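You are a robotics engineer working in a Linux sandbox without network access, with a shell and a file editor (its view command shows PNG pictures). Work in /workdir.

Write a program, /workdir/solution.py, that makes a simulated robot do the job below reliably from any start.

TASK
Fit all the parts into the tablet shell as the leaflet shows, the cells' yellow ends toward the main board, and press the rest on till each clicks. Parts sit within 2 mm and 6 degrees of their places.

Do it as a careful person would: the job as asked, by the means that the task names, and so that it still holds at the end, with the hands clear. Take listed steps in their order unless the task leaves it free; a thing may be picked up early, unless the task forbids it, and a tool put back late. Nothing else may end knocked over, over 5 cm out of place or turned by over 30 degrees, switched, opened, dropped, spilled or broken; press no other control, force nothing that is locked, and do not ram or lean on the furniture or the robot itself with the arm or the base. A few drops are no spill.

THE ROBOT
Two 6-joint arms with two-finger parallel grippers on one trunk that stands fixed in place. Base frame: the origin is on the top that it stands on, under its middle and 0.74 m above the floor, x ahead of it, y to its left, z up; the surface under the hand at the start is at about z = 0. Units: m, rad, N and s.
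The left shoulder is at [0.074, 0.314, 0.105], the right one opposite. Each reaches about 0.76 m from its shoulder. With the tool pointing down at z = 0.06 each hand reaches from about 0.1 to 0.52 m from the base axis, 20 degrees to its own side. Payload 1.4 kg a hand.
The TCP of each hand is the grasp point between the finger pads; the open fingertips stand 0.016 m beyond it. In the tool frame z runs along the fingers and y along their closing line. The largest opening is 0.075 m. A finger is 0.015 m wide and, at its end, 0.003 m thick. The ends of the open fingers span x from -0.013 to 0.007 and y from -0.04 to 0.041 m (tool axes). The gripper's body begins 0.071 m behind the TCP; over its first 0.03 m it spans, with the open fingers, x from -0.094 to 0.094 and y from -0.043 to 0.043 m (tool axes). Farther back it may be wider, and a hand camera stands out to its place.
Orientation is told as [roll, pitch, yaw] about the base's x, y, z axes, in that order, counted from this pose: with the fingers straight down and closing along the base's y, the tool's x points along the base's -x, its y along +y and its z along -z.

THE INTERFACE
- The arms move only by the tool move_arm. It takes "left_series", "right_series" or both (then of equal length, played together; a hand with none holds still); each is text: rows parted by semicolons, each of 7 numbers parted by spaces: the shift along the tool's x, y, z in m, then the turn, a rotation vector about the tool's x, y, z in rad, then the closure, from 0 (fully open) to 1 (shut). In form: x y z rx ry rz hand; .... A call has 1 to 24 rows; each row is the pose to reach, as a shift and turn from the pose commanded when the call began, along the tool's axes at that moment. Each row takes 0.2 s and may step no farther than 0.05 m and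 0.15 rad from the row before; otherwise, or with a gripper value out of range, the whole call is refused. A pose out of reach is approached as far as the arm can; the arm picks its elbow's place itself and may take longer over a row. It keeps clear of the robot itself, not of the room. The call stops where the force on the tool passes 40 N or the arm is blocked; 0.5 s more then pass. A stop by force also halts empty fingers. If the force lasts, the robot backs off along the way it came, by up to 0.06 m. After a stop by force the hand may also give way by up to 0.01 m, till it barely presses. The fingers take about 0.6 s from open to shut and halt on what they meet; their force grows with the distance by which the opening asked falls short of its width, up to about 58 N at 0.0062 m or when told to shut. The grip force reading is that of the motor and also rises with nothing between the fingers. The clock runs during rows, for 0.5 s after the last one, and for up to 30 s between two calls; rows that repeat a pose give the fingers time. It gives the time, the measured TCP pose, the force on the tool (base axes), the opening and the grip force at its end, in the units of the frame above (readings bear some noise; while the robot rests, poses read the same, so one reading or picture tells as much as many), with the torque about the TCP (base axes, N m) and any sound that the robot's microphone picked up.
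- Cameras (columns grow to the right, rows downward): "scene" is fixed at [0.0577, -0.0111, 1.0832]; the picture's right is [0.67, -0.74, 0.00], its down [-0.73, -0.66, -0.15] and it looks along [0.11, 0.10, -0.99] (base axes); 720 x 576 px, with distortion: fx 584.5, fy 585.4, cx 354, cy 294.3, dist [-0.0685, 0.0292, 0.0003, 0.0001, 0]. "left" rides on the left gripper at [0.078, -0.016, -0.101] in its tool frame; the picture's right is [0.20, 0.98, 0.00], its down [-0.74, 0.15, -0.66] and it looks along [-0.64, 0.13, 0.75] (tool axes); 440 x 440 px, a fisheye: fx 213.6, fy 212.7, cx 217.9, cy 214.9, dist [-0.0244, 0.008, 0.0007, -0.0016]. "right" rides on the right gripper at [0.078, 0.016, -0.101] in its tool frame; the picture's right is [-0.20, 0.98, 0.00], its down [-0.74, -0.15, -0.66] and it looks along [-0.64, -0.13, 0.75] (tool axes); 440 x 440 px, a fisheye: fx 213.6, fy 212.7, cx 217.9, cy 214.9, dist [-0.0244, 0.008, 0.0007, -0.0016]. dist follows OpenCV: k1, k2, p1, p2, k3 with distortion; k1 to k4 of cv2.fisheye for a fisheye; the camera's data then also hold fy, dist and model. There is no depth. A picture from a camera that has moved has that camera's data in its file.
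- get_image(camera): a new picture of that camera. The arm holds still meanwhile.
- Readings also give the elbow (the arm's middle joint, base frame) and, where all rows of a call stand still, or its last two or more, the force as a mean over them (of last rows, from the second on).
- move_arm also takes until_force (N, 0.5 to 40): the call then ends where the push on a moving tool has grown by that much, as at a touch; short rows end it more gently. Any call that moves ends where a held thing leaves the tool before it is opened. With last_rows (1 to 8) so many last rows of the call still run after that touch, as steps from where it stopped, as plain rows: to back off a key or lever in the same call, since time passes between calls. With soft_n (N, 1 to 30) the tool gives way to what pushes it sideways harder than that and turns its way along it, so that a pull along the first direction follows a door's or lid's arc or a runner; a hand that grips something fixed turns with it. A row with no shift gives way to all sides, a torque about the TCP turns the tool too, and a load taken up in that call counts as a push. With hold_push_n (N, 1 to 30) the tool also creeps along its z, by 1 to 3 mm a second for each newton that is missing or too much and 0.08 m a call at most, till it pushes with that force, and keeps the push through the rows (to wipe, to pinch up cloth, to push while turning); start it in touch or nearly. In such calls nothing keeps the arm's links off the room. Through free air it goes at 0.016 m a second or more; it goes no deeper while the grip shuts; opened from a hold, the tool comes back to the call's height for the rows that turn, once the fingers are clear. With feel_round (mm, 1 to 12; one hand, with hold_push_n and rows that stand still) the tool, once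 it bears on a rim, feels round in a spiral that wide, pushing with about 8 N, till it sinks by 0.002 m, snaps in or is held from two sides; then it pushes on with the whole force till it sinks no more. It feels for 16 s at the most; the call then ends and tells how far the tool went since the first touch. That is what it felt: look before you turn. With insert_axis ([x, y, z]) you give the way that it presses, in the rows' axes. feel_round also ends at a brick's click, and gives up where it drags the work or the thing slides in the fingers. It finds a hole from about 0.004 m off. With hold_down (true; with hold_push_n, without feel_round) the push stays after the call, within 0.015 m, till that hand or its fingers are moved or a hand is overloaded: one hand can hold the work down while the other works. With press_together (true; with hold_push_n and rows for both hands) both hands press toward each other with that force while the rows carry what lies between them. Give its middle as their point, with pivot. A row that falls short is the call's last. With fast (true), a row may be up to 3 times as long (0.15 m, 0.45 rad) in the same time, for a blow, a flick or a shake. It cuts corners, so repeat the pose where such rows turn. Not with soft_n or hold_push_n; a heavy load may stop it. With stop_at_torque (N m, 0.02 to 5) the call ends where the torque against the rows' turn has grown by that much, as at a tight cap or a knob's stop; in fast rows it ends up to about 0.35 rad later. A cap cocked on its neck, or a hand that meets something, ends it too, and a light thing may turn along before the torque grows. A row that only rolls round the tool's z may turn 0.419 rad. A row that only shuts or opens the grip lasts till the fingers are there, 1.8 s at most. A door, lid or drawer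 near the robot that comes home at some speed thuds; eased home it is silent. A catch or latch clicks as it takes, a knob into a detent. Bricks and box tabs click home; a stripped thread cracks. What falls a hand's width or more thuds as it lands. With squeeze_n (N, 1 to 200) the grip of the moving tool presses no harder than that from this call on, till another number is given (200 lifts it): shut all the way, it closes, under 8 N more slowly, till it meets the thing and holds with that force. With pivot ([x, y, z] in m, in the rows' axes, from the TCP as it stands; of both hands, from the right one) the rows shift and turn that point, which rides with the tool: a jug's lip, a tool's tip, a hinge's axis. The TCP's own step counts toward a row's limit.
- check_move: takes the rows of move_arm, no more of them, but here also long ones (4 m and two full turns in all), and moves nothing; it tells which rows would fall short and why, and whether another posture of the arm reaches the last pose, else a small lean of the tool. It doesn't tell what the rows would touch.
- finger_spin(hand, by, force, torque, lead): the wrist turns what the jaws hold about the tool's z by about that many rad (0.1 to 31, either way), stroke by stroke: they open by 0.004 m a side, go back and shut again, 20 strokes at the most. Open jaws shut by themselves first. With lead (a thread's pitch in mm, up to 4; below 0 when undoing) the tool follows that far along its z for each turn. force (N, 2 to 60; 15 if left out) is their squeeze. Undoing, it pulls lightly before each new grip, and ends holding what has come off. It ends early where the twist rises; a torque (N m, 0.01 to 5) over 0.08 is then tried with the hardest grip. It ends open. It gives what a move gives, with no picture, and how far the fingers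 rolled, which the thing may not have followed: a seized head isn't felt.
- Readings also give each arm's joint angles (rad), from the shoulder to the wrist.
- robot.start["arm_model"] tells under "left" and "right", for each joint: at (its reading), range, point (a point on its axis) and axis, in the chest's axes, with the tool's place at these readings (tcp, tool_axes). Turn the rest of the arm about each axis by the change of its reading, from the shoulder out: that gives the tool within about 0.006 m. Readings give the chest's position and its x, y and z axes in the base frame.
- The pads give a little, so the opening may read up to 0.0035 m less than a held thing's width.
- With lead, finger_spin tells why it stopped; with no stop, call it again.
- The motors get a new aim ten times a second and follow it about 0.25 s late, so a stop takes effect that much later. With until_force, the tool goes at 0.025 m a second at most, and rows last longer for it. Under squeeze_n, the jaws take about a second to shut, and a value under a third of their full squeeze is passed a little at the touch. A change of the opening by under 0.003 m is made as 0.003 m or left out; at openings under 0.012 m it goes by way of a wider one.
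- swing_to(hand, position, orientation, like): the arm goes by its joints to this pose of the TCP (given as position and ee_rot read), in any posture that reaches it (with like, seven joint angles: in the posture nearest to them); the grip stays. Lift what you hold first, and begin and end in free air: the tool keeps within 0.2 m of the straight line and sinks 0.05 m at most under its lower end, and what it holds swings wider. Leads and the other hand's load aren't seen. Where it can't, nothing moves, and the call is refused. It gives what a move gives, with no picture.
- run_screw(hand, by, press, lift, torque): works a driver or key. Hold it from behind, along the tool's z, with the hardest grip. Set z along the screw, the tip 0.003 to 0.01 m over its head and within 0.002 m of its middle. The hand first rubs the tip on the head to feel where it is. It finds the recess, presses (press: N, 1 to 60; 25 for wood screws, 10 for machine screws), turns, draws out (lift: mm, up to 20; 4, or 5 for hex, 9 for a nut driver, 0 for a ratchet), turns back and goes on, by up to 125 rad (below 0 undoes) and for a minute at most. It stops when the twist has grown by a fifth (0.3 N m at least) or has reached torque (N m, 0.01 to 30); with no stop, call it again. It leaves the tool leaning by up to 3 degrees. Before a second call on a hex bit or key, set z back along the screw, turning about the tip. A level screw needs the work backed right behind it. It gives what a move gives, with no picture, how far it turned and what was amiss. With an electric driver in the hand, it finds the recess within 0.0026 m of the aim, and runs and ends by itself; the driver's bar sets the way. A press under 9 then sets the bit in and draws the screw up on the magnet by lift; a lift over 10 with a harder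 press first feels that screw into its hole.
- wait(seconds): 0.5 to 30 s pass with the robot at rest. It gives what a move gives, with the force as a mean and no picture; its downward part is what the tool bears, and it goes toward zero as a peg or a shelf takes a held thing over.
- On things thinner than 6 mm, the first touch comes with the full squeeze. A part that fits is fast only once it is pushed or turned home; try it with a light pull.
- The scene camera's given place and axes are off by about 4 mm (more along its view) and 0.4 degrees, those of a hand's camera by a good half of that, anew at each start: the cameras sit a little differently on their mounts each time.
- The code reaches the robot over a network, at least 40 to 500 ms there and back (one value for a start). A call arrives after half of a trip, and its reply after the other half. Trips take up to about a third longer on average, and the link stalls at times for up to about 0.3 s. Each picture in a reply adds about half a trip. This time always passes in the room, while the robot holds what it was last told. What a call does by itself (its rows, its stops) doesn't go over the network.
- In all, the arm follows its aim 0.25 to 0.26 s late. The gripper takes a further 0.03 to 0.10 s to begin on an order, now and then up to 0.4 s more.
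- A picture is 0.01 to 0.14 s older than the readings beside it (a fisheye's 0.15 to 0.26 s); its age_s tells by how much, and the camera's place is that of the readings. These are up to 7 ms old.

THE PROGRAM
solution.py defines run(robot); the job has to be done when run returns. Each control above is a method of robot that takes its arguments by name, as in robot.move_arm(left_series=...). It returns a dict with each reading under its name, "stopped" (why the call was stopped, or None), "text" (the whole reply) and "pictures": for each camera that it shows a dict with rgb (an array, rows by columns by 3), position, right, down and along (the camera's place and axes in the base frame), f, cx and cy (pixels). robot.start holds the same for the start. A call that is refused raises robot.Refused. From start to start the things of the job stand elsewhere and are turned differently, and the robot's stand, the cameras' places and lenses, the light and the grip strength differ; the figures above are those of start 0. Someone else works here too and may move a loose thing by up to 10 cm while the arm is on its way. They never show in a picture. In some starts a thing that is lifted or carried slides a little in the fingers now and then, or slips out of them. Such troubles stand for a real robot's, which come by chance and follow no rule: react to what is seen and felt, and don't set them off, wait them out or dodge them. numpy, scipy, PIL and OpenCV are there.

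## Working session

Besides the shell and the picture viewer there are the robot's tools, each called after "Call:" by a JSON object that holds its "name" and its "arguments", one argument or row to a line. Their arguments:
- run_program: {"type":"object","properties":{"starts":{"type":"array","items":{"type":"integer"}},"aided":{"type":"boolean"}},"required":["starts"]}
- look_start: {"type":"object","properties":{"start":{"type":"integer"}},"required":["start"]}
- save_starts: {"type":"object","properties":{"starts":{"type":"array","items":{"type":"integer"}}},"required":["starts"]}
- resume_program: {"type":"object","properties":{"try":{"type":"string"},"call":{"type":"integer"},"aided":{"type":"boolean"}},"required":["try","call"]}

Start 0 reads:
t: 0.0
left_position: [0.2226, 0.509, 0.1171]
left_ee_rot: [0.007, 0.005, 0.0]
left_contact_force: [0.1, 0.9, 0.2]
left_wrist_torque: [0.04, -0.02, -0.02]
left_grip_width: 0.075
left_grasp_force: 0.1
left_joint angles: [-0.787, 0.082, 0.0, 1.772, 1.286, 1.58, -0.787]
left_elbow: [0.089, 0.3302, 0.3681]
right_position: [0.3953, -0.2961, 0.1231]
right_ee_rot: [0.005, 0.035, -0.002]
right_contact_force: [-0.2, -0.2, 0.0]
right_wrist_torque: [-0.01, 0.0, -0.02]
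right_grip_width: 0.075
right_grasp_force: 0.1
right_joint angles: [0.009, 0.456, 0.0, 1.276, 1.445, 1.566, 0.009]
right_elbow: [0.1961, -0.299, 0.3418]
chest position: [0.0, 0.0, 0.1051]
chest axes: [[1.0, 0.0, 0.0], [0.0, 1.0, 0.0], [0.0, 0.0, 1.0]]
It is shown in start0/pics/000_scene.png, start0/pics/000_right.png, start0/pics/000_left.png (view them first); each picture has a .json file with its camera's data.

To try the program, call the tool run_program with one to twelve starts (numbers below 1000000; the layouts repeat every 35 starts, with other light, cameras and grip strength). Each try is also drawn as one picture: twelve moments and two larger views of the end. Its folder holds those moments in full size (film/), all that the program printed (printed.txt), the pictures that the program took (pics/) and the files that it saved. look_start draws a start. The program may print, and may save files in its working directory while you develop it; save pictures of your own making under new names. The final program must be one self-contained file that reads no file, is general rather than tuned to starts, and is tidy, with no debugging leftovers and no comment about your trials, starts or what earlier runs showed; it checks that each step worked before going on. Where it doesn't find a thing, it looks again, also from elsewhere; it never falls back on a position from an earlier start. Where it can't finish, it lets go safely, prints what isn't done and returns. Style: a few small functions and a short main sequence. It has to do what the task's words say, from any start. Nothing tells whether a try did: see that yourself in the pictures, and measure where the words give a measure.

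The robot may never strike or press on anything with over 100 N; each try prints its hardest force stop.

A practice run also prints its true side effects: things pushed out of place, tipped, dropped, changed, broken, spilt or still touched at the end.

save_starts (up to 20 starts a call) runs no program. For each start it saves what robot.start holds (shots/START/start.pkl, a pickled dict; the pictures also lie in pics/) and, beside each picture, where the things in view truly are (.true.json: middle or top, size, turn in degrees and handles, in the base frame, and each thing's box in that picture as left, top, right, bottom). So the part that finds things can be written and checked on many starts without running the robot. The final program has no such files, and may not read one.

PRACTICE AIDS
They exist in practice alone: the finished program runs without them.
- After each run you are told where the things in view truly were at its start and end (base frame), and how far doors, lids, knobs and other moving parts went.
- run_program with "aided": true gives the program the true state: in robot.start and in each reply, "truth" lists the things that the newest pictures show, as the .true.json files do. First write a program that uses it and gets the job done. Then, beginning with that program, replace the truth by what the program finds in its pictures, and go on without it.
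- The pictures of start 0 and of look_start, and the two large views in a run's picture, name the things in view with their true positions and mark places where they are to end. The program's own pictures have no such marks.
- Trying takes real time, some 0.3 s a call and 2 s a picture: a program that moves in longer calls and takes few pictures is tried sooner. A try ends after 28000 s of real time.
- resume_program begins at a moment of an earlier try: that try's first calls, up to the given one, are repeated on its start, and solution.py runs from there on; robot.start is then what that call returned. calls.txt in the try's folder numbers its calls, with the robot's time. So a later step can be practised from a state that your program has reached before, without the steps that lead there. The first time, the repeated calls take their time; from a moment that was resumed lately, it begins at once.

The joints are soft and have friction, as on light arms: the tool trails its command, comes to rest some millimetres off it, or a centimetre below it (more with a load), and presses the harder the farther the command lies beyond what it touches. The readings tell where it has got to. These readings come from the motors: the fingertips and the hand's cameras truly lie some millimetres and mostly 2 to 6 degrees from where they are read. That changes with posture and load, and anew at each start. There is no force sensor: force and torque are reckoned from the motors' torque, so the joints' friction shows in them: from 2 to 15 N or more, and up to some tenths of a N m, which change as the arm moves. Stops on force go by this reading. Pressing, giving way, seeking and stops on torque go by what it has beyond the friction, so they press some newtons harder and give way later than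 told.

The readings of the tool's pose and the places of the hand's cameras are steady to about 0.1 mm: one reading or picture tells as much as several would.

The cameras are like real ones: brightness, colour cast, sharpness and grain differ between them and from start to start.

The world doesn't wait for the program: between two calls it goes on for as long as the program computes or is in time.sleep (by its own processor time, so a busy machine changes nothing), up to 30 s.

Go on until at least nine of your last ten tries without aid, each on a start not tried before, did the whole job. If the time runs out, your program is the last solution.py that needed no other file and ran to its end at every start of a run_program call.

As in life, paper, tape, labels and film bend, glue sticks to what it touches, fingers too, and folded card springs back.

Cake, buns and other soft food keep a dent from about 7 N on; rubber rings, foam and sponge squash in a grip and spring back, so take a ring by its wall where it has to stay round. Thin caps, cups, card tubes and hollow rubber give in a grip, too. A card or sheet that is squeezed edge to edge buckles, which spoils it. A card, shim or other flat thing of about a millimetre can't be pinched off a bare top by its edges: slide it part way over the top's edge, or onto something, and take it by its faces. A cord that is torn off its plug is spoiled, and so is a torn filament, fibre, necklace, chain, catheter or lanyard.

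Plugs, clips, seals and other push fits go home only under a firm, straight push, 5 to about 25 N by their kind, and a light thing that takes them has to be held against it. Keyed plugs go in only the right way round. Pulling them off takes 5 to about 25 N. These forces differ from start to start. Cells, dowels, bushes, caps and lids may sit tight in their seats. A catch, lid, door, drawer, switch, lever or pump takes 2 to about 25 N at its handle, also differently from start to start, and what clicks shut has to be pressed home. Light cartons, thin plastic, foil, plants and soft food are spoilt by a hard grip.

```bash
cd /workdir; ls -laR . | head -50; cat start0/pics/*.json
```

```text
.:
total 16
drwxr-xr-x  4 agent agent 4096 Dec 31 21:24 .
drwxr-xr-x 22 root  root  4096 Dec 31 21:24 ..
drwxr-xr-x  2 agent agent 4096 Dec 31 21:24 pics
drwxr-xr-x  3 agent agent 4096 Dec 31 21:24 start0

./pics:
total 8
drwxr-xr-x 2 agent agent 4096 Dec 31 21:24 .
drwxr-xr-x 4 agent agent 4096 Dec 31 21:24 ..

./start0:
total 12
drwxr-xr-x 3 agent agent 4096 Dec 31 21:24 .
drwxr-xr-x 4 agent agent 4096 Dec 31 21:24 ..
drwxr-xr-x 2 agent agent 4096 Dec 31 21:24 pics

./start0/pics:
total 1212
drwxr-xr-x 2 agent agent   4096 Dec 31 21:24 .
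drwxr-xr-x 3 agent agent   4096 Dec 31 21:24 ..
-rw-r--r-- 1 agent agent    274 Jan  1  1970 000_left.json
-rw-r--r-- 1 agent agent 324533 Jan  1  1970 000_left.png
-rw-r--r-- 1 agent agent    274 Jan  1  1970 000_right.json
-rw-r--r-- 1 agent agent 293306 Jan  1  1970 000_right.png
-rw-r--r-- 1 agent agent    274 Jan  1  1970 000_scene.json
-rw-r--r-- 1 agent agent 597659 Jan  1  1970 000_scene.png
{"position": [0.1454, 0.4933, 0.2179], "right": [-0.2027, 0.9792, 0.0078], "down": [0.7421, 0.1484, 0.6536], "along": [0.6389, 0.1382, -0.7568], "f": 213.6, "cx": 217.9, "cy": 214.9, "fy": 212.7, "dist": [-0.0244, 0.008, 0.0007, -0.0016], "model": "fisheye", "age_s": 0.187}{"position": [0.3212, -0.2796, 0.2267], "right": [0.2037, 0.979, -0.0028], "down": [0.761, -0.1565, 0.6296], "along": [0.616, -0.1304, -0.7769], "f": 213.6, "cx": 217.9, "cy": 214.9, "fy": 212.7, "dist": [-0.0244, 0.008, 0.0007, -0.0016], "model": "fisheye", "age_s": 0.181}{"position": [0.0577, -0.0111, 1.0832], "right": [0.67, -0.7423, 0.0], "down": [-0.7342, -0.6627, -0.1479], "along": [0.1098, 0.0991, -0.989], "f": 584.5, "cx": 354.0, "cy": 294.3, "fy": 585.4, "dist": [-0.0685, 0.0292, 0.0003, 0.0001, 0], "model": "radial", "age_s": 0.021}
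```

View /workdir/start0/pics/000_scene.png

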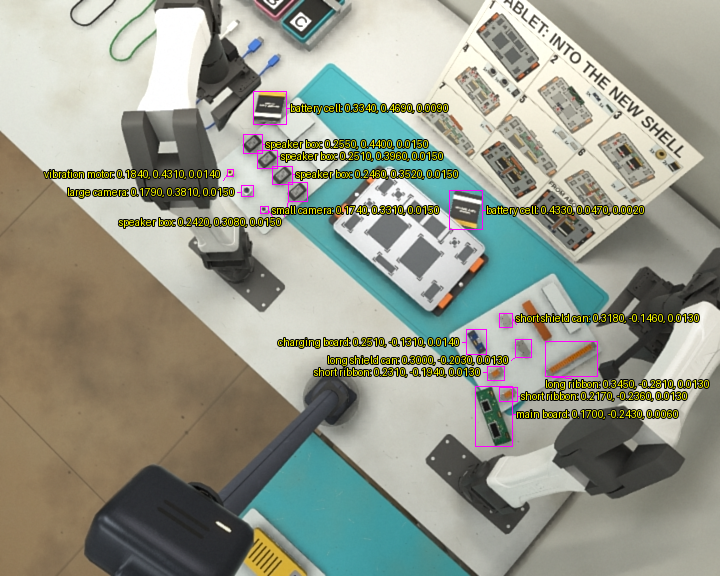

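View /workdir/start0/pics/000_right.png

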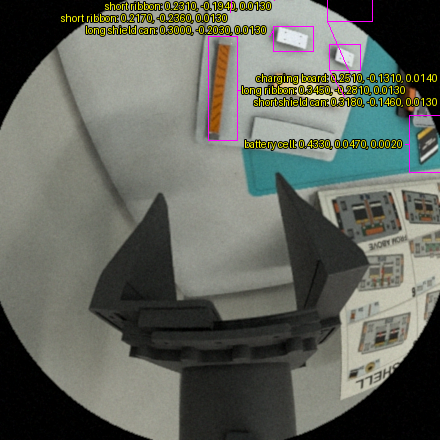

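View /workdir/start0/pics/000_left.png

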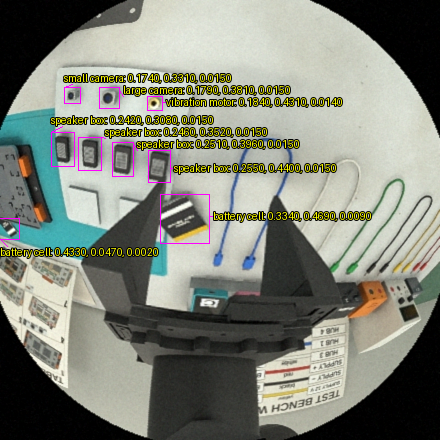

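Call:
{"name": "save_starts", "arguments": {
  "starts": [0,1,2,3,4,5,6,7,8,9,10,11,12,13,14,15,16,17,18,19]
}}

```text
shots/0: start.pkl, pics/000_scene.true.json, pics/000_right.true.json, pics/000_left.true.json
shots/1: start.pkl, pics/000_scene.true.json, pics/000_right.true.json, pics/000_left.true.json
shots/2: start.pkl, pics/000_scene.true.json, pics/000_right.true.json, pics/000_left.true.json
shots/3: start.pkl, pics/000_scene.true.json, pics/000_right.true.json, pics/000_left.true.json
shots/4: start.pkl, pics/000_scene.true.json, pics/000_right.true.json, pics/000_left.true.json
shots/5: start.pkl, pics/000_scene.true.json, pics/000_right.true.json, pics/000_left.true.json
shots/6: start.pkl, pics/000_scene.true.json, pics/000_right.true.json, pics/000_left.true.json
shots/7: start.pkl, pics/000_scene.true.json, pics/000_right.true.json, pics/000_left.true.json
shots/8: start.pkl, pics/000_scene.true.json, pics/000_right.true.json, pics/000_left.true.json
shots/9: start.pkl, pics/000_scene.true.json, pics/000_right.true.json, pics/000_left.true.json
shots/10: start.pkl, pics/000_scene.true.json, pics/000_right.true.json, pics/000_left.true.json
shots/11: start.pkl, pics/000_scene.true.json, pics/000_right.true.json, pics/000_left.true.json
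shots/12: start.pkl, pics/000_scene.true.json, pics/000_right.true.json, pics/000_left.true.json
shots/13: start.pkl, pics/000_scene.true.json, pics/000_right.true.json, pics/000_left.true.json
shots/14: start.pkl, pics/000_scene.true.json, pics/000_right.true.json, pics/000_left.true.json
shots/15: start.pkl, pics/000_scene.true.json, pics/000_right.true.json, pics/000_left.true.json
shots/16: start.pkl, pics/000_scene.true.json, pics/000_right.true.json, pics/000_left.true.json
shots/17: start.pkl, pics/000_scene.true.json, pics/000_right.true.json, pics/000_left.true.json
shots/18: start.pkl, pics/000_scene.true.json, pics/000_right.true.json, pics/000_left.true.json
shots/19: start.pkl, pics/000_scene.true.json, pics/000_right.true.json, pics/000_left.true.json
```

Call:
{"name": "look_start", "arguments": {
  "start": 1
}}

```text
t: 0.0
left_position: [0.3975, 0.2962, 0.1043]
left_ee_rot: [-0.005, 0.012, 0.002]
left_contact_force: [-0.3, -0.2, -0.4]
left_wrist_torque: [0.0, -0.01, 0.0]
left_grip_width: 0.0749
left_grasp_force: 0.0
left_joint angles: [0.007, 0.438, 0.0, 1.374, 1.342, 1.566, 0.009]
left_elbow: [0.1919, 0.2991, 0.344]
right_position: [0.3996, -0.296, 0.1274]
right_ee_rot: [0.005, 0.016, 0.0]
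right_contact_force: [0.8, 0.8, -0.3]
right_wrist_torque: [0.01, 0.01, 0.0]
right_grip_width: 0.0749
right_grasp_force: 0.1
right_joint angles: [0.009, 0.457, 0.0, 1.257, 1.445, 1.566, 0.009]
right_elbow: [0.196, -0.2991, 0.3422]
chest position: [0.0, -0.0, 0.1049]
chest axes: [[1.0, 0.0, 0.0], [0.0, 1.0, 0.0], [0.0, 0.0, 1.0]]
pictures: runs/002_start1/pics/000_scene.png, runs/002_start1/pics/000_right.png, runs/002_start1/pics/000_left.png
```

```bash
cd /workdir; ls -R shots/0 runs | head -40; cat shots/0/pics/000_scene.true.json; echo; python3 -c "
import pickle
d=pickle.load(open('shots/0/start.pkl','rb'))
for k,v in d.items():
    if k!='pictures': print(k,':',v)
for c,p in d['pictures'].items():
    print(c,{k:(v if k!='rgb' else v.shape) for k,v in p.items()})
"; nproc; free -g; python3 -V; pip list 2>/dev/null
```

```text
runs:
002_start1

runs/002_start1:
pics

runs/002_start1/pics:
000_left.json
000_left.png
000_right.json
000_right.png
000_scene.json
000_scene.png

shots/0:
pics
start.pkl

shots/0/pics:
000_left.json
000_left.png
000_left.true.json
000_right.json
000_right.png
000_right.true.json
000_scene.json
000_scene.png
000_scene.true.json
{"time_s": 0.0, "things": [{"name": "battery cell", "centre": [0.433, 0.047, 0.002], "size": [0.055, 0.066, 0.005], "yaw": 119.0, "tilt": 0, "foot_top_z": [0.0, 0.005], "box": [449, 190, 482, 229]}, {"name": "battery cell", "centre": [0.334, 0.469, 0.009], "size": [0.055, 0.066, 0.005], "yaw": -56.0, "tilt": 9, "foot_top_z": [0.0, 0.018], "box": [253, 91, 286, 124]}, {"name": "main board", "centre": [0.17, -0.243, 0.006], "size": [0.104, 0.032, 0.003], "yaw": 61.0, "tilt": 10, "foot_top_z": [0.0, 0.012], "box": [475, 386, 512, 446]}, {"name": "short ribbon", "centre": [0.231, -0.194, 0.013], "size": [0.012, 0.03, 0.002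], "yaw": -108.0, "tilt": 0, "foot_top_z": [0.012, 0.014], "box": [487, 366, 504, 380]}, {"name": "short ribbon", "centre": [0.217, -0.236, 0.013], "size": [0.012, 0.03, 0.002], "yaw": -108.0, "tilt": 0, "foot_top_z": [0.012, 0.014], "box": [499, 387, 517, 401]}, {"name": "speaker box", "centre": [0.255, 0.44, 0.015], "size": [0.02, 0.034, 0.006], "yaw": -96.0, "tilt": 0, "foot_top_z": [0.012, 0.018], "box": [243, 134, 262, 153]}, {"name": "speaker box", "centre": [0.251, 0.396, 0.015], "size": [0.02, 0.034, 0.006], "yaw": -96.0, "tilt": 0, "foot_top_z": [0.012, 0.018], "box": [257, 150, 277, 168]}, {"name": "speaker box", "centre": [0.246, 0.352, 0.015], "size": [0.02, 0.034, 0.006], "yaw": -96.0, "tilt": 0, "foot_top_z": [0.012, 0.018], "box": [272, 166, 292, 184]}, {"name": "speaker box", "centre": [0.242, 0.308, 0.015], "size": [0.02, 0.034, 0.006], "yaw": -96.0, "tilt": 0, "foot_top_z": [0.012, 0.018], "box": [288, 182, 307, 201]}, {"name": "large camera", "centre": [0.179, 0.381, 0.015], "size": [0.015, 0.015, 0.006], "yaw": -96.0, "tilt": 0, "foot_top_z": [0.012, 0.019], "box": [241, 185, 253, 196]}, {"name": "small camera", "centre": [0.174, 0.331, 0.015], "size": [0.011, 0.011, 0.006], "yaw": -96.0, "tilt": 0, "foot_top_z": [0.012, 0.018], "box": [260, 206, 268, 213]}, {"name": "vibration motor", "centre": [0.184, 0.431, 0.014], "size": [0.012, 0.012, 0.004], "yaw": -96.0, "tilt": 0, "foot_top_z": [0.012, 0.017], "box": [227, 169, 233, 176]}, {"name": "charging board", "centre": [0.251, -0.131, 0.014], "size": [0.044, 0.016, 0.005], "yaw": 72.0, "tilt": 0, "foot_top_z": [0.012, 0.017], "box": [466, 329, 486, 354]}, {"name": "long ribbon", "centre": [0.345, -0.281, 0.013], "size": [0.012, 0.108, 0.002], "yaw": -108.0, "tilt": 0, "foot_top_z": [0.012, 0.014], "box":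 [545, 341, 597, 376]}, {"name": "long shield can", "centre": [0.3, -0.203, 0.013], "size": [0.03, 0.016, 0.002], "yaw": -108.0, "tilt": 0, "foot_top_z": [0.012, 0.014], "box": [515, 339, 531, 357]}, {"name": "short shield can", "centre": [0.318, -0.146, 0.013], "size": [0.022, 0.016, 0.002], "yaw": -108.0, "tilt": 0, "foot_top_z": [0.012, 0.014], "box": [499, 313, 512, 327]}]}
stopped : None
text : t: 0.0
left_position: [0.2226, 0.509, 0.1171]
left_ee_rot: [0.007, 0.005, 0.0]
left_contact_force: [0.1, 0.9, 0.2]
left_wrist_torque: [0.04, -0.02, -0.02]
left_grip_width: 0.075
left_grasp_force: 0.1
left_joint angles: [-0.787, 0.082, 0.0, 1.772, 1.286, 1.58, -0.787]
left_elbow: [0.089, 0.3302, 0.3681]
right_position: [0.3953, -0.2961, 0.1231]
right_ee_rot: [0.005, 0.035, -0.002]
right_contact_force: [-0.2, -0.2, 0.0]
right_wrist_torque: [-0.01, 0.0, -0.02]
right_grip_width: 0.075
right_grasp_force: 0.1
right_joint angles: [0.009, 0.456, 0.0, 1.276, 1.445, 1.566, 0.009]
right_elbow: [0.1961, -0.299, 0.3418]
chest position: [0.0, 0.0, 0.1051]
chest axes: [[1.0, 0.0, 0.0], [0.0, 1.0, 0.0], [0.0, 0.0, 1.0]]
t : 0.0
left_position : [0.2226, 0.509, 0.1171]
left_ee_rot : [0.007, 0.005, 0.0]
left_contact_force : [0.1, 0.9, 0.2]
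left_wrist_torque : [0.04, -0.02, -0.02]
left_grip_width : 0.075
left_grasp_force : 0.1
left_joint angles : [-0.787, 0.082, 0.0, 1.772, 1.286, 1.58, -0.787]
left_elbow : [0.089, 0.3302, 0.3681]
right_position : [0.3953, -0.2961, 0.1231]
right_ee_rot : [0.005, 0.035, -0.002]
right_contact_force : [-0.2, -0.2, 0.0]
right_wrist_torque : [-0.01, 0.0, -0.02]
right_grip_width : 0.075
right_grasp_force : 0.1
right_joint angles : [0.009, 0.456, 0.0, 1.276, 1.445, 1.566, 0.009]
right_elbow : [0.1961, -0.299, 0.3418]
chest position : [0.0, 0.0, 0.1051]
chest axes : [[1.0, 0.0, 0.0], [0.0, 1.0, 0.0], [0.0, 0.0, 1.0]]
arm_model : {'left': {'at': [-0.78714, 0.08221, 0.0, 1.77186, 1.28648, 1.57952, -0.78732], 'range': [[-2.58309, 3.01942], [-1.53589, 2.05949], [0.0, 0.0], [0.03491, 3.05433], [-1.53589, 1.53589], [0.03491, 3.10669], [-2.05949, 2.05949]], 'point': [[0.06, 0.3, -0.0409], [0.0741, 0.3141, 0.0], [0.0741, 0.3141, 0.0], [0.0894, 0.3295, 0.2631], [0.2673, 0.508, 0.2522], [0.2953, 0.5361, 0.1783], [0.2672, 0.5083, 0.1429]], 'axis': [[0.0, 0.0, -1.0], [-0.7083, 0.7059, 0.0], [0.0, 0.0, 0.0], [-0.7083, 0.7059, 0.0], [-0.7083, 0.7059, 0.0], [0.7059, 0.7083, 0.001], [0.0054, -0.0068, 1.0]], 'slides': [False, False, False, False, False, False, False], 'tcp': [0.2225, 0.5092, 0.0122], 'tool_axes': [[-1.0, 0.0002, 0.0054], [0.0002, 1.0, 0.0068], [-0.0054, 0.0068, -1.0]]}, 'right': {'at': [0.00838, 0.45571, 0.0, 1.27671, 1.44443, 1.56608, 0.00925], 'range': [[-2.58309, 3.01942], [-1.53589, 2.05949], [0.0, 0.0], [0.03491, 3.05433], [-1.53589, 1.53589], [0.03491, 3.10669], [-2.05949, 2.05949]], 'point': [[0.06, -0.3, -0.0409], [0.08, -0.2998, 0.0], [0.08, -0.2998, 0.0], [0.1962, -0.2988, 0.2371], [0.4476, -0.2967, 0.2569], [0.4845, -0.2965, 0.1816], [0.4438, -0.2966, 0.1477]], 'axis': [[0.0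, 0.0, 1.0], [-0.0083, 1.0, 0.0], [0.0, 0.0, 0.0], [-0.0083, 1.0, 0.0], [-0.0083, 1.0, 0.0], [-0.9993, -0.0083, 0.0352], [-0.0353, 0.0044, -0.9994]], 'slides': [False, False, False, False, False, False, False], 'tcp': [0.3952, -0.296, 0.0183], 'tool_axes': [[-0.9994, 0.0009, 0.0353], [0.001, 1.0, 0.0044], [-0.0353, 0.0044, -0.9994]]}}
scene {'position': array([ 0.0577, -0.0111,  1.0832]), 'right': array([ 0.67  , -0.7423,  0.    ]), 'down': array([-0.7342, -0.6627, -0.1479]), 'along': array([ 0.1098,  0.0991, -0.989 ]), 'f': 584.5, 'cx': 354.0, 'cy': 294.3, 'fy': 585.4, 'dist': array([-0.0685,  0.0292,  0.0003,  0.0001,  0.    ]), 'model': 'radial', 'age_s': 0.021, 'rgb': (576, 720, 3)}
right {'position': array([ 0.3212, -0.2796,  0.2267]), 'right': array([ 0.2037,  0.979 , -0.0028]), 'down': array([ 0.761 , -0.1565,  0.6296]), 'along': array([ 0.616 , -0.1304, -0.7769]), 'f': 213.6, 'cx': 217.9, 'cy': 214.9, 'fy': 212.7, 'dist': array([-0.0244,  0.008 ,  0.0007, -0.0016]), 'model': 'fisheye', 'age_s': 0.181, 'rgb': (440, 440, 3)}
left {'position': array([0.1454, 0.4933, 0.2179]), 'right': array([-0.2027,  0.9792,  0.0078]), 'down': array([0.7421, 0.1484, 0.6536]), 'along': array([ 0.6389,  0.1382, -0.7568]), 'f': 213.6, 'cx': 217.9, 'cy': 214.9, 'fy': 212.7, 'dist': array([-0.0244,  0.008 ,  0.0007, -0.0016]), 'model': 'fisheye', 'age_s': 0.187, 'rgb': (440, 440, 3)}
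2
               total        used        free      shared  buff/cache   available
Mem:               3           0           3           0           0           3
Swap:              0           0           0
Python 3.13.15
```

View /workdir/runs/002_start1/pics/000_scene.png

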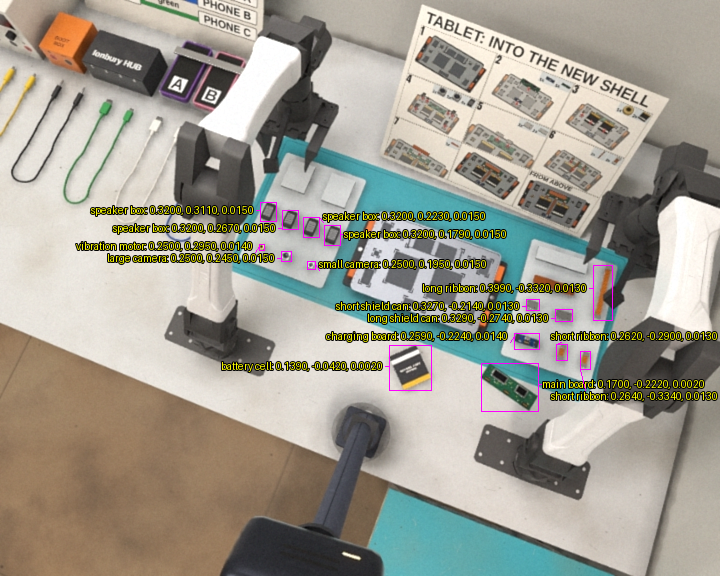

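```bash
cd /workdir; mkdir -p v; python3 -c "
import cv2,numpy as np
ims=[cv2.imread(f'shots/{i}/pics/000_scene.png') for i in range(20)]
for k in range(0,20,4):
    m=np.vstack([np.hstack(ims[k:k+2]),np.hstack(ims[k+2:k+4])])
    cv2.imwrite(f'v/m{k}.png',m)
a=ims[1][0:260,370:690]
cv2.imwrite('v/leaf1.png',cv2.resize(a,None,fx=4,fy=4,interpolation=cv2.INTER_CUBIC))
print(cv2.__version__)
import scipy; print(scipy.__version__, np.__version__)
"; which gcc g++ cc clang; python3 -c "import torch" ; python3 -c "import numba"; python3 -c "import matplotlib"; python3 -c "import sklearn"; python3 -c "import mujoco"
```

```text
4.12.0
1.16.1 2.3.5which: no gcc in (/usr/local/sbin:/usr/local/bin:/usr/sbin:/usr/bin:/sbin:/bin)
which: no g++ in (/usr/local/sbin:/usr/local/bin:/usr/sbin:/usr/bin:/sbin:/bin)
which: no cc in (/usr/local/sbin:/usr/local/bin:/usr/sbin:/usr/bin:/sbin:/bin)
which: no clang in (/usr/local/sbin:/usr/local/bin:/usr/sbin:/usr/bin:/sbin:/bin)
Traceback (most recent call last):
  File "<string>", line 1, in <module>
    import torch
ModuleNotFoundError: No module named 'torch'
Traceback (most recent call last):
  File "<string>", line 1, in <module>
    import numba
ModuleNotFoundError: No module named 'numba'
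Traceback (most recent call last):
  File "<string>", line 1, in <module>
    import matplotlib
ModuleNotFoundError: No module named 'matplotlib'
Traceback (most recent call last):
  File "<string>", line 1, in <module>
    import sklearn
ModuleNotFoundError: No module named 'sklearn'
```

View /workdir/v/leaf1.png

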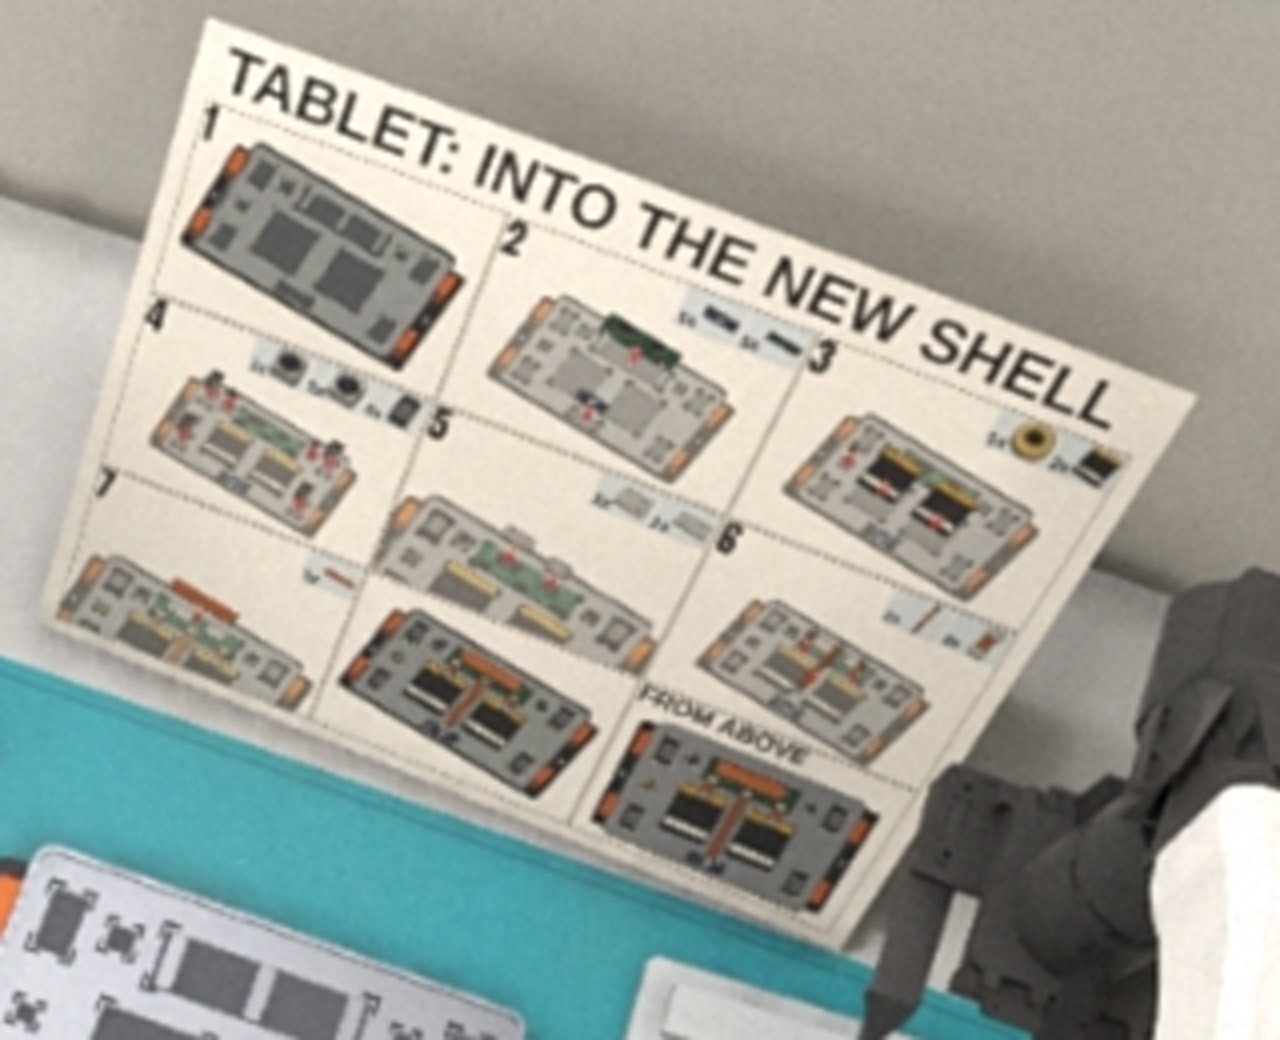

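View /workdir/v/m0.png

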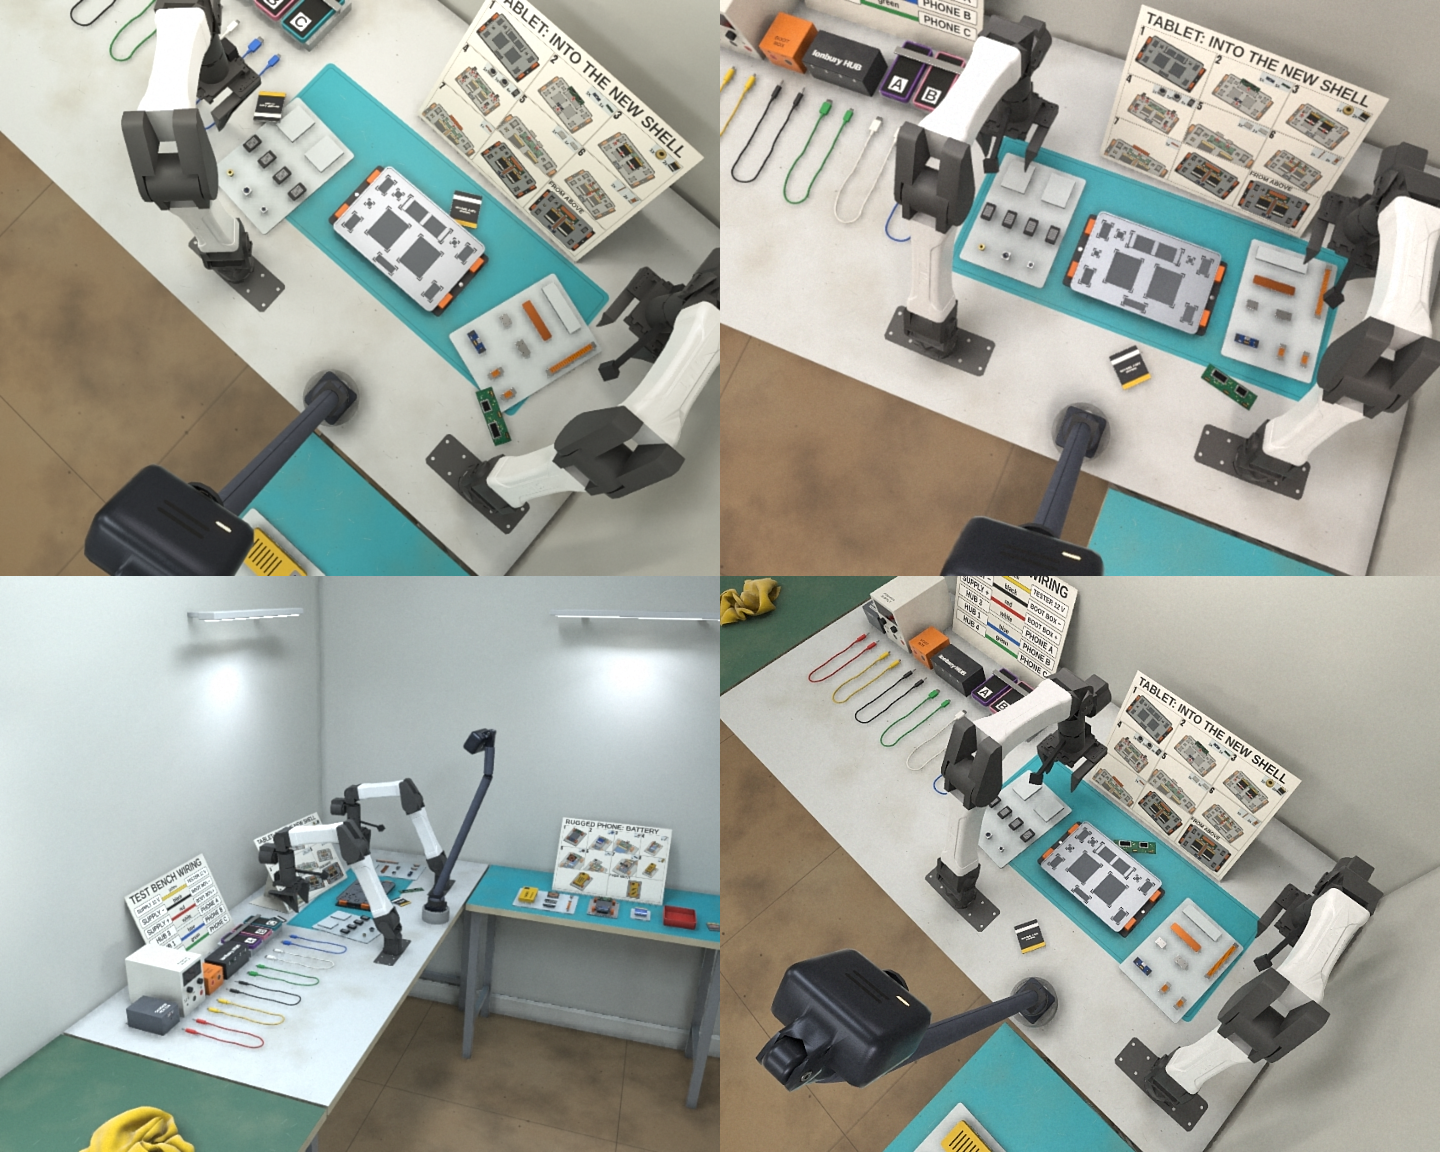

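View /workdir/v/m4.png

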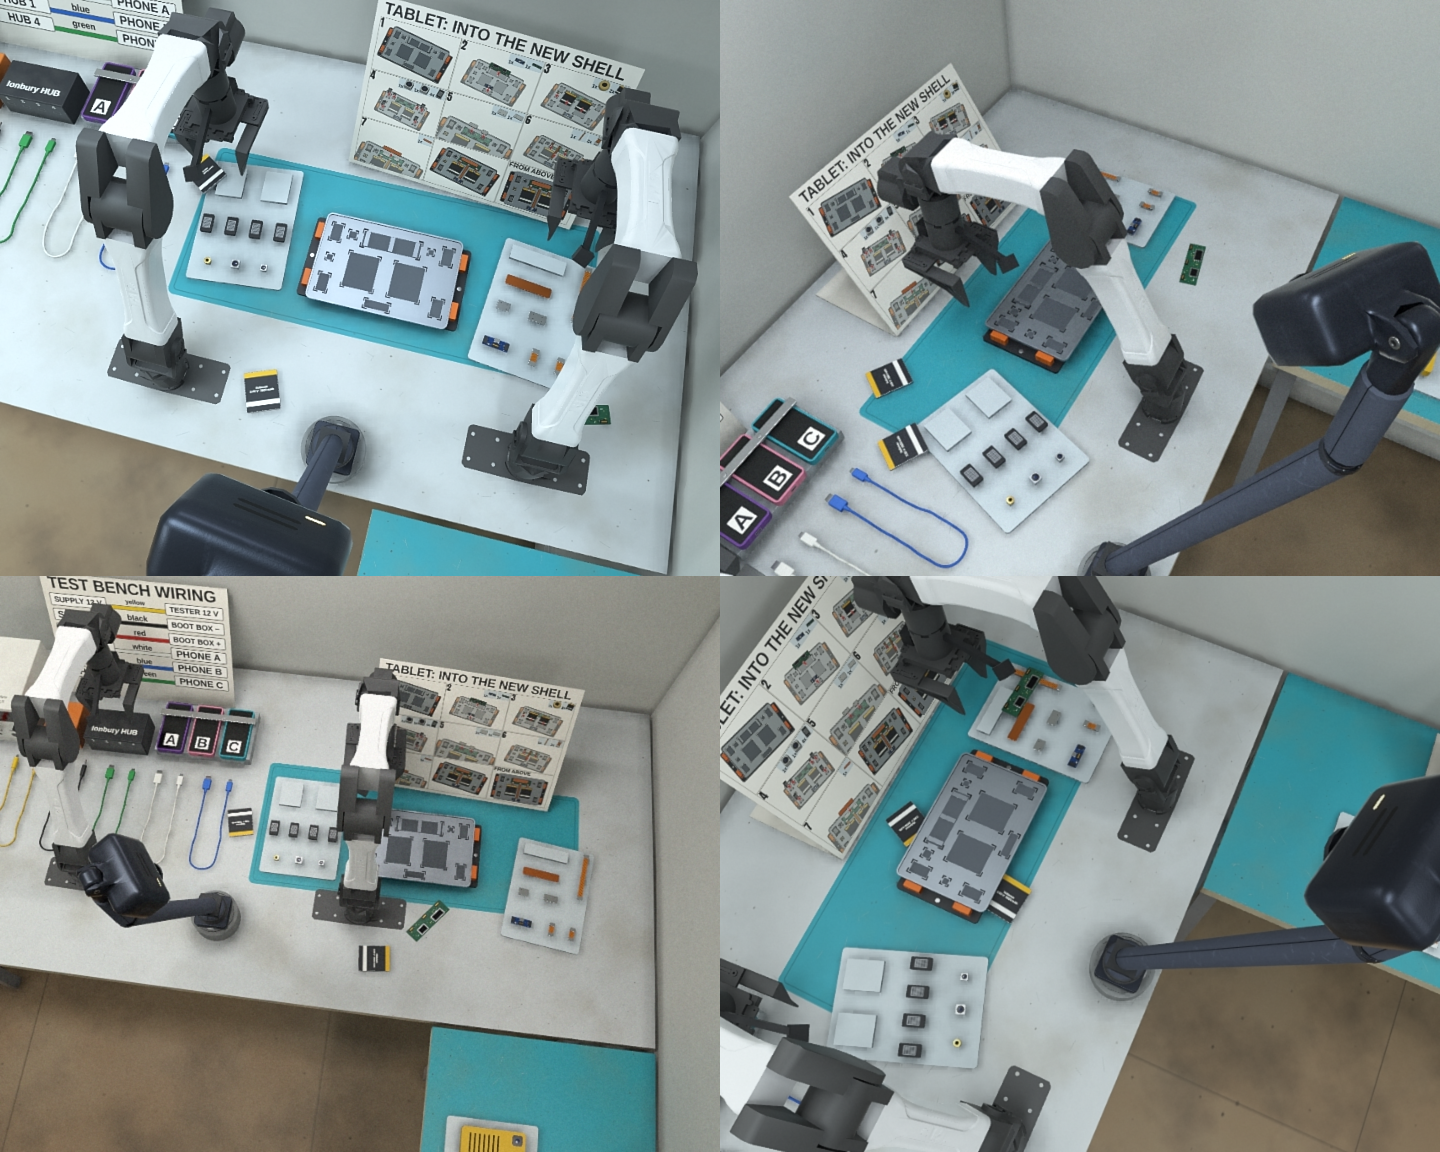

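View /workdir/v/m8.png

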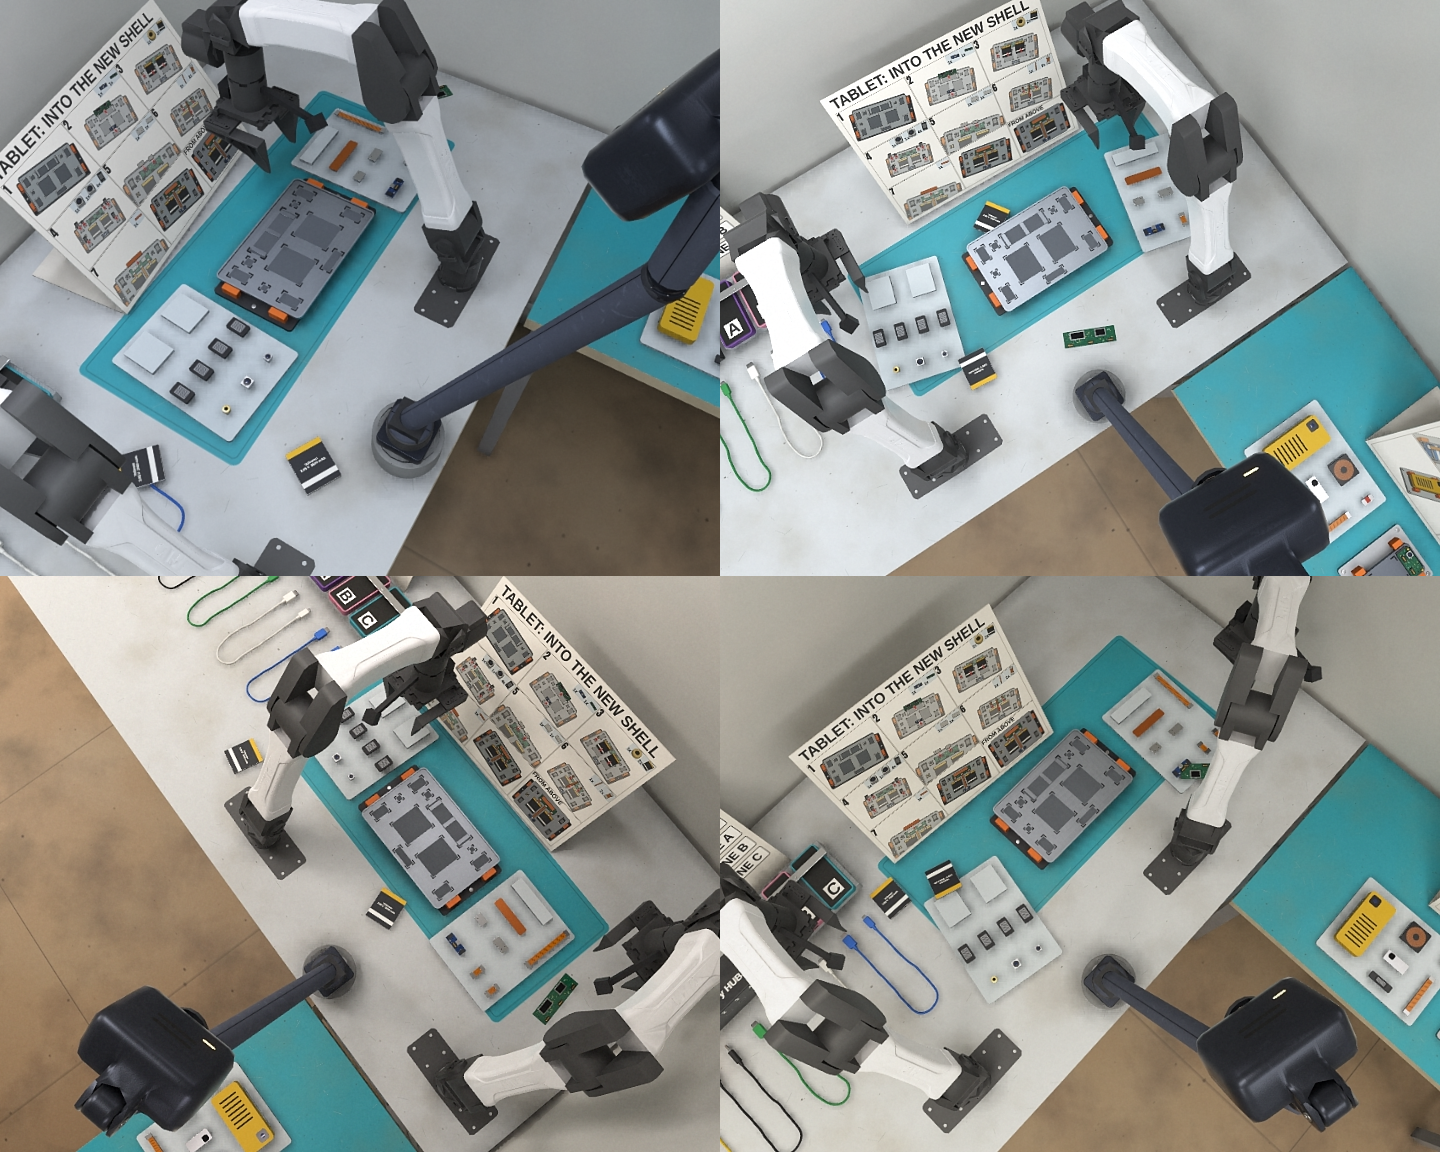

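Call:
{"name": "save_starts", "arguments": {
  "starts": [20,21,22,23,24,25,26,27,28,29,30,31,32,33,34]
}}

```text
shots/20: start.pkl, pics/000_scene.true.json, pics/000_right.true.json, pics/000_left.true.json
shots/21: start.pkl, pics/000_scene.true.json, pics/000_right.true.json, pics/000_left.true.json
shots/22: start.pkl, pics/000_scene.true.json, pics/000_right.true.json, pics/000_left.true.json
shots/23: start.pkl, pics/000_scene.true.json, pics/000_right.true.json, pics/000_left.true.json
shots/24: start.pkl, pics/000_scene.true.json, pics/000_right.true.json, pics/000_left.true.json
shots/25: start.pkl, pics/000_scene.true.json, pics/000_right.true.json, pics/000_left.true.json
shots/26: start.pkl, pics/000_scene.true.json, pics/000_right.true.json, pics/000_left.true.json
shots/27: start.pkl, pics/000_scene.true.json, pics/000_right.true.json, pics/000_left.true.json
shots/28: start.pkl, pics/000_scene.true.json, pics/000_right.true.json, pics/000_left.true.json
shots/29: start.pkl, pics/000_scene.true.json, pics/000_right.true.json, pics/000_left.true.json
shots/30: start.pkl, pics/000_scene.true.json, pics/000_right.true.json, pics/000_left.true.json
shots/31: start.pkl, pics/000_scene.true.json, pics/000_right.true.json, pics/000_left.true.json
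shots/32: start.pkl, pics/000_scene.true.json, pics/000_right.true.json, pics/000_left.true.json
shots/33: start.pkl, pics/000_scene.true.json, pics/000_right.true.json, pics/000_left.true.json
shots/34: start.pkl, pics/000_scene.true.json, pics/000_right.true.json, pics/000_left.true.json
```

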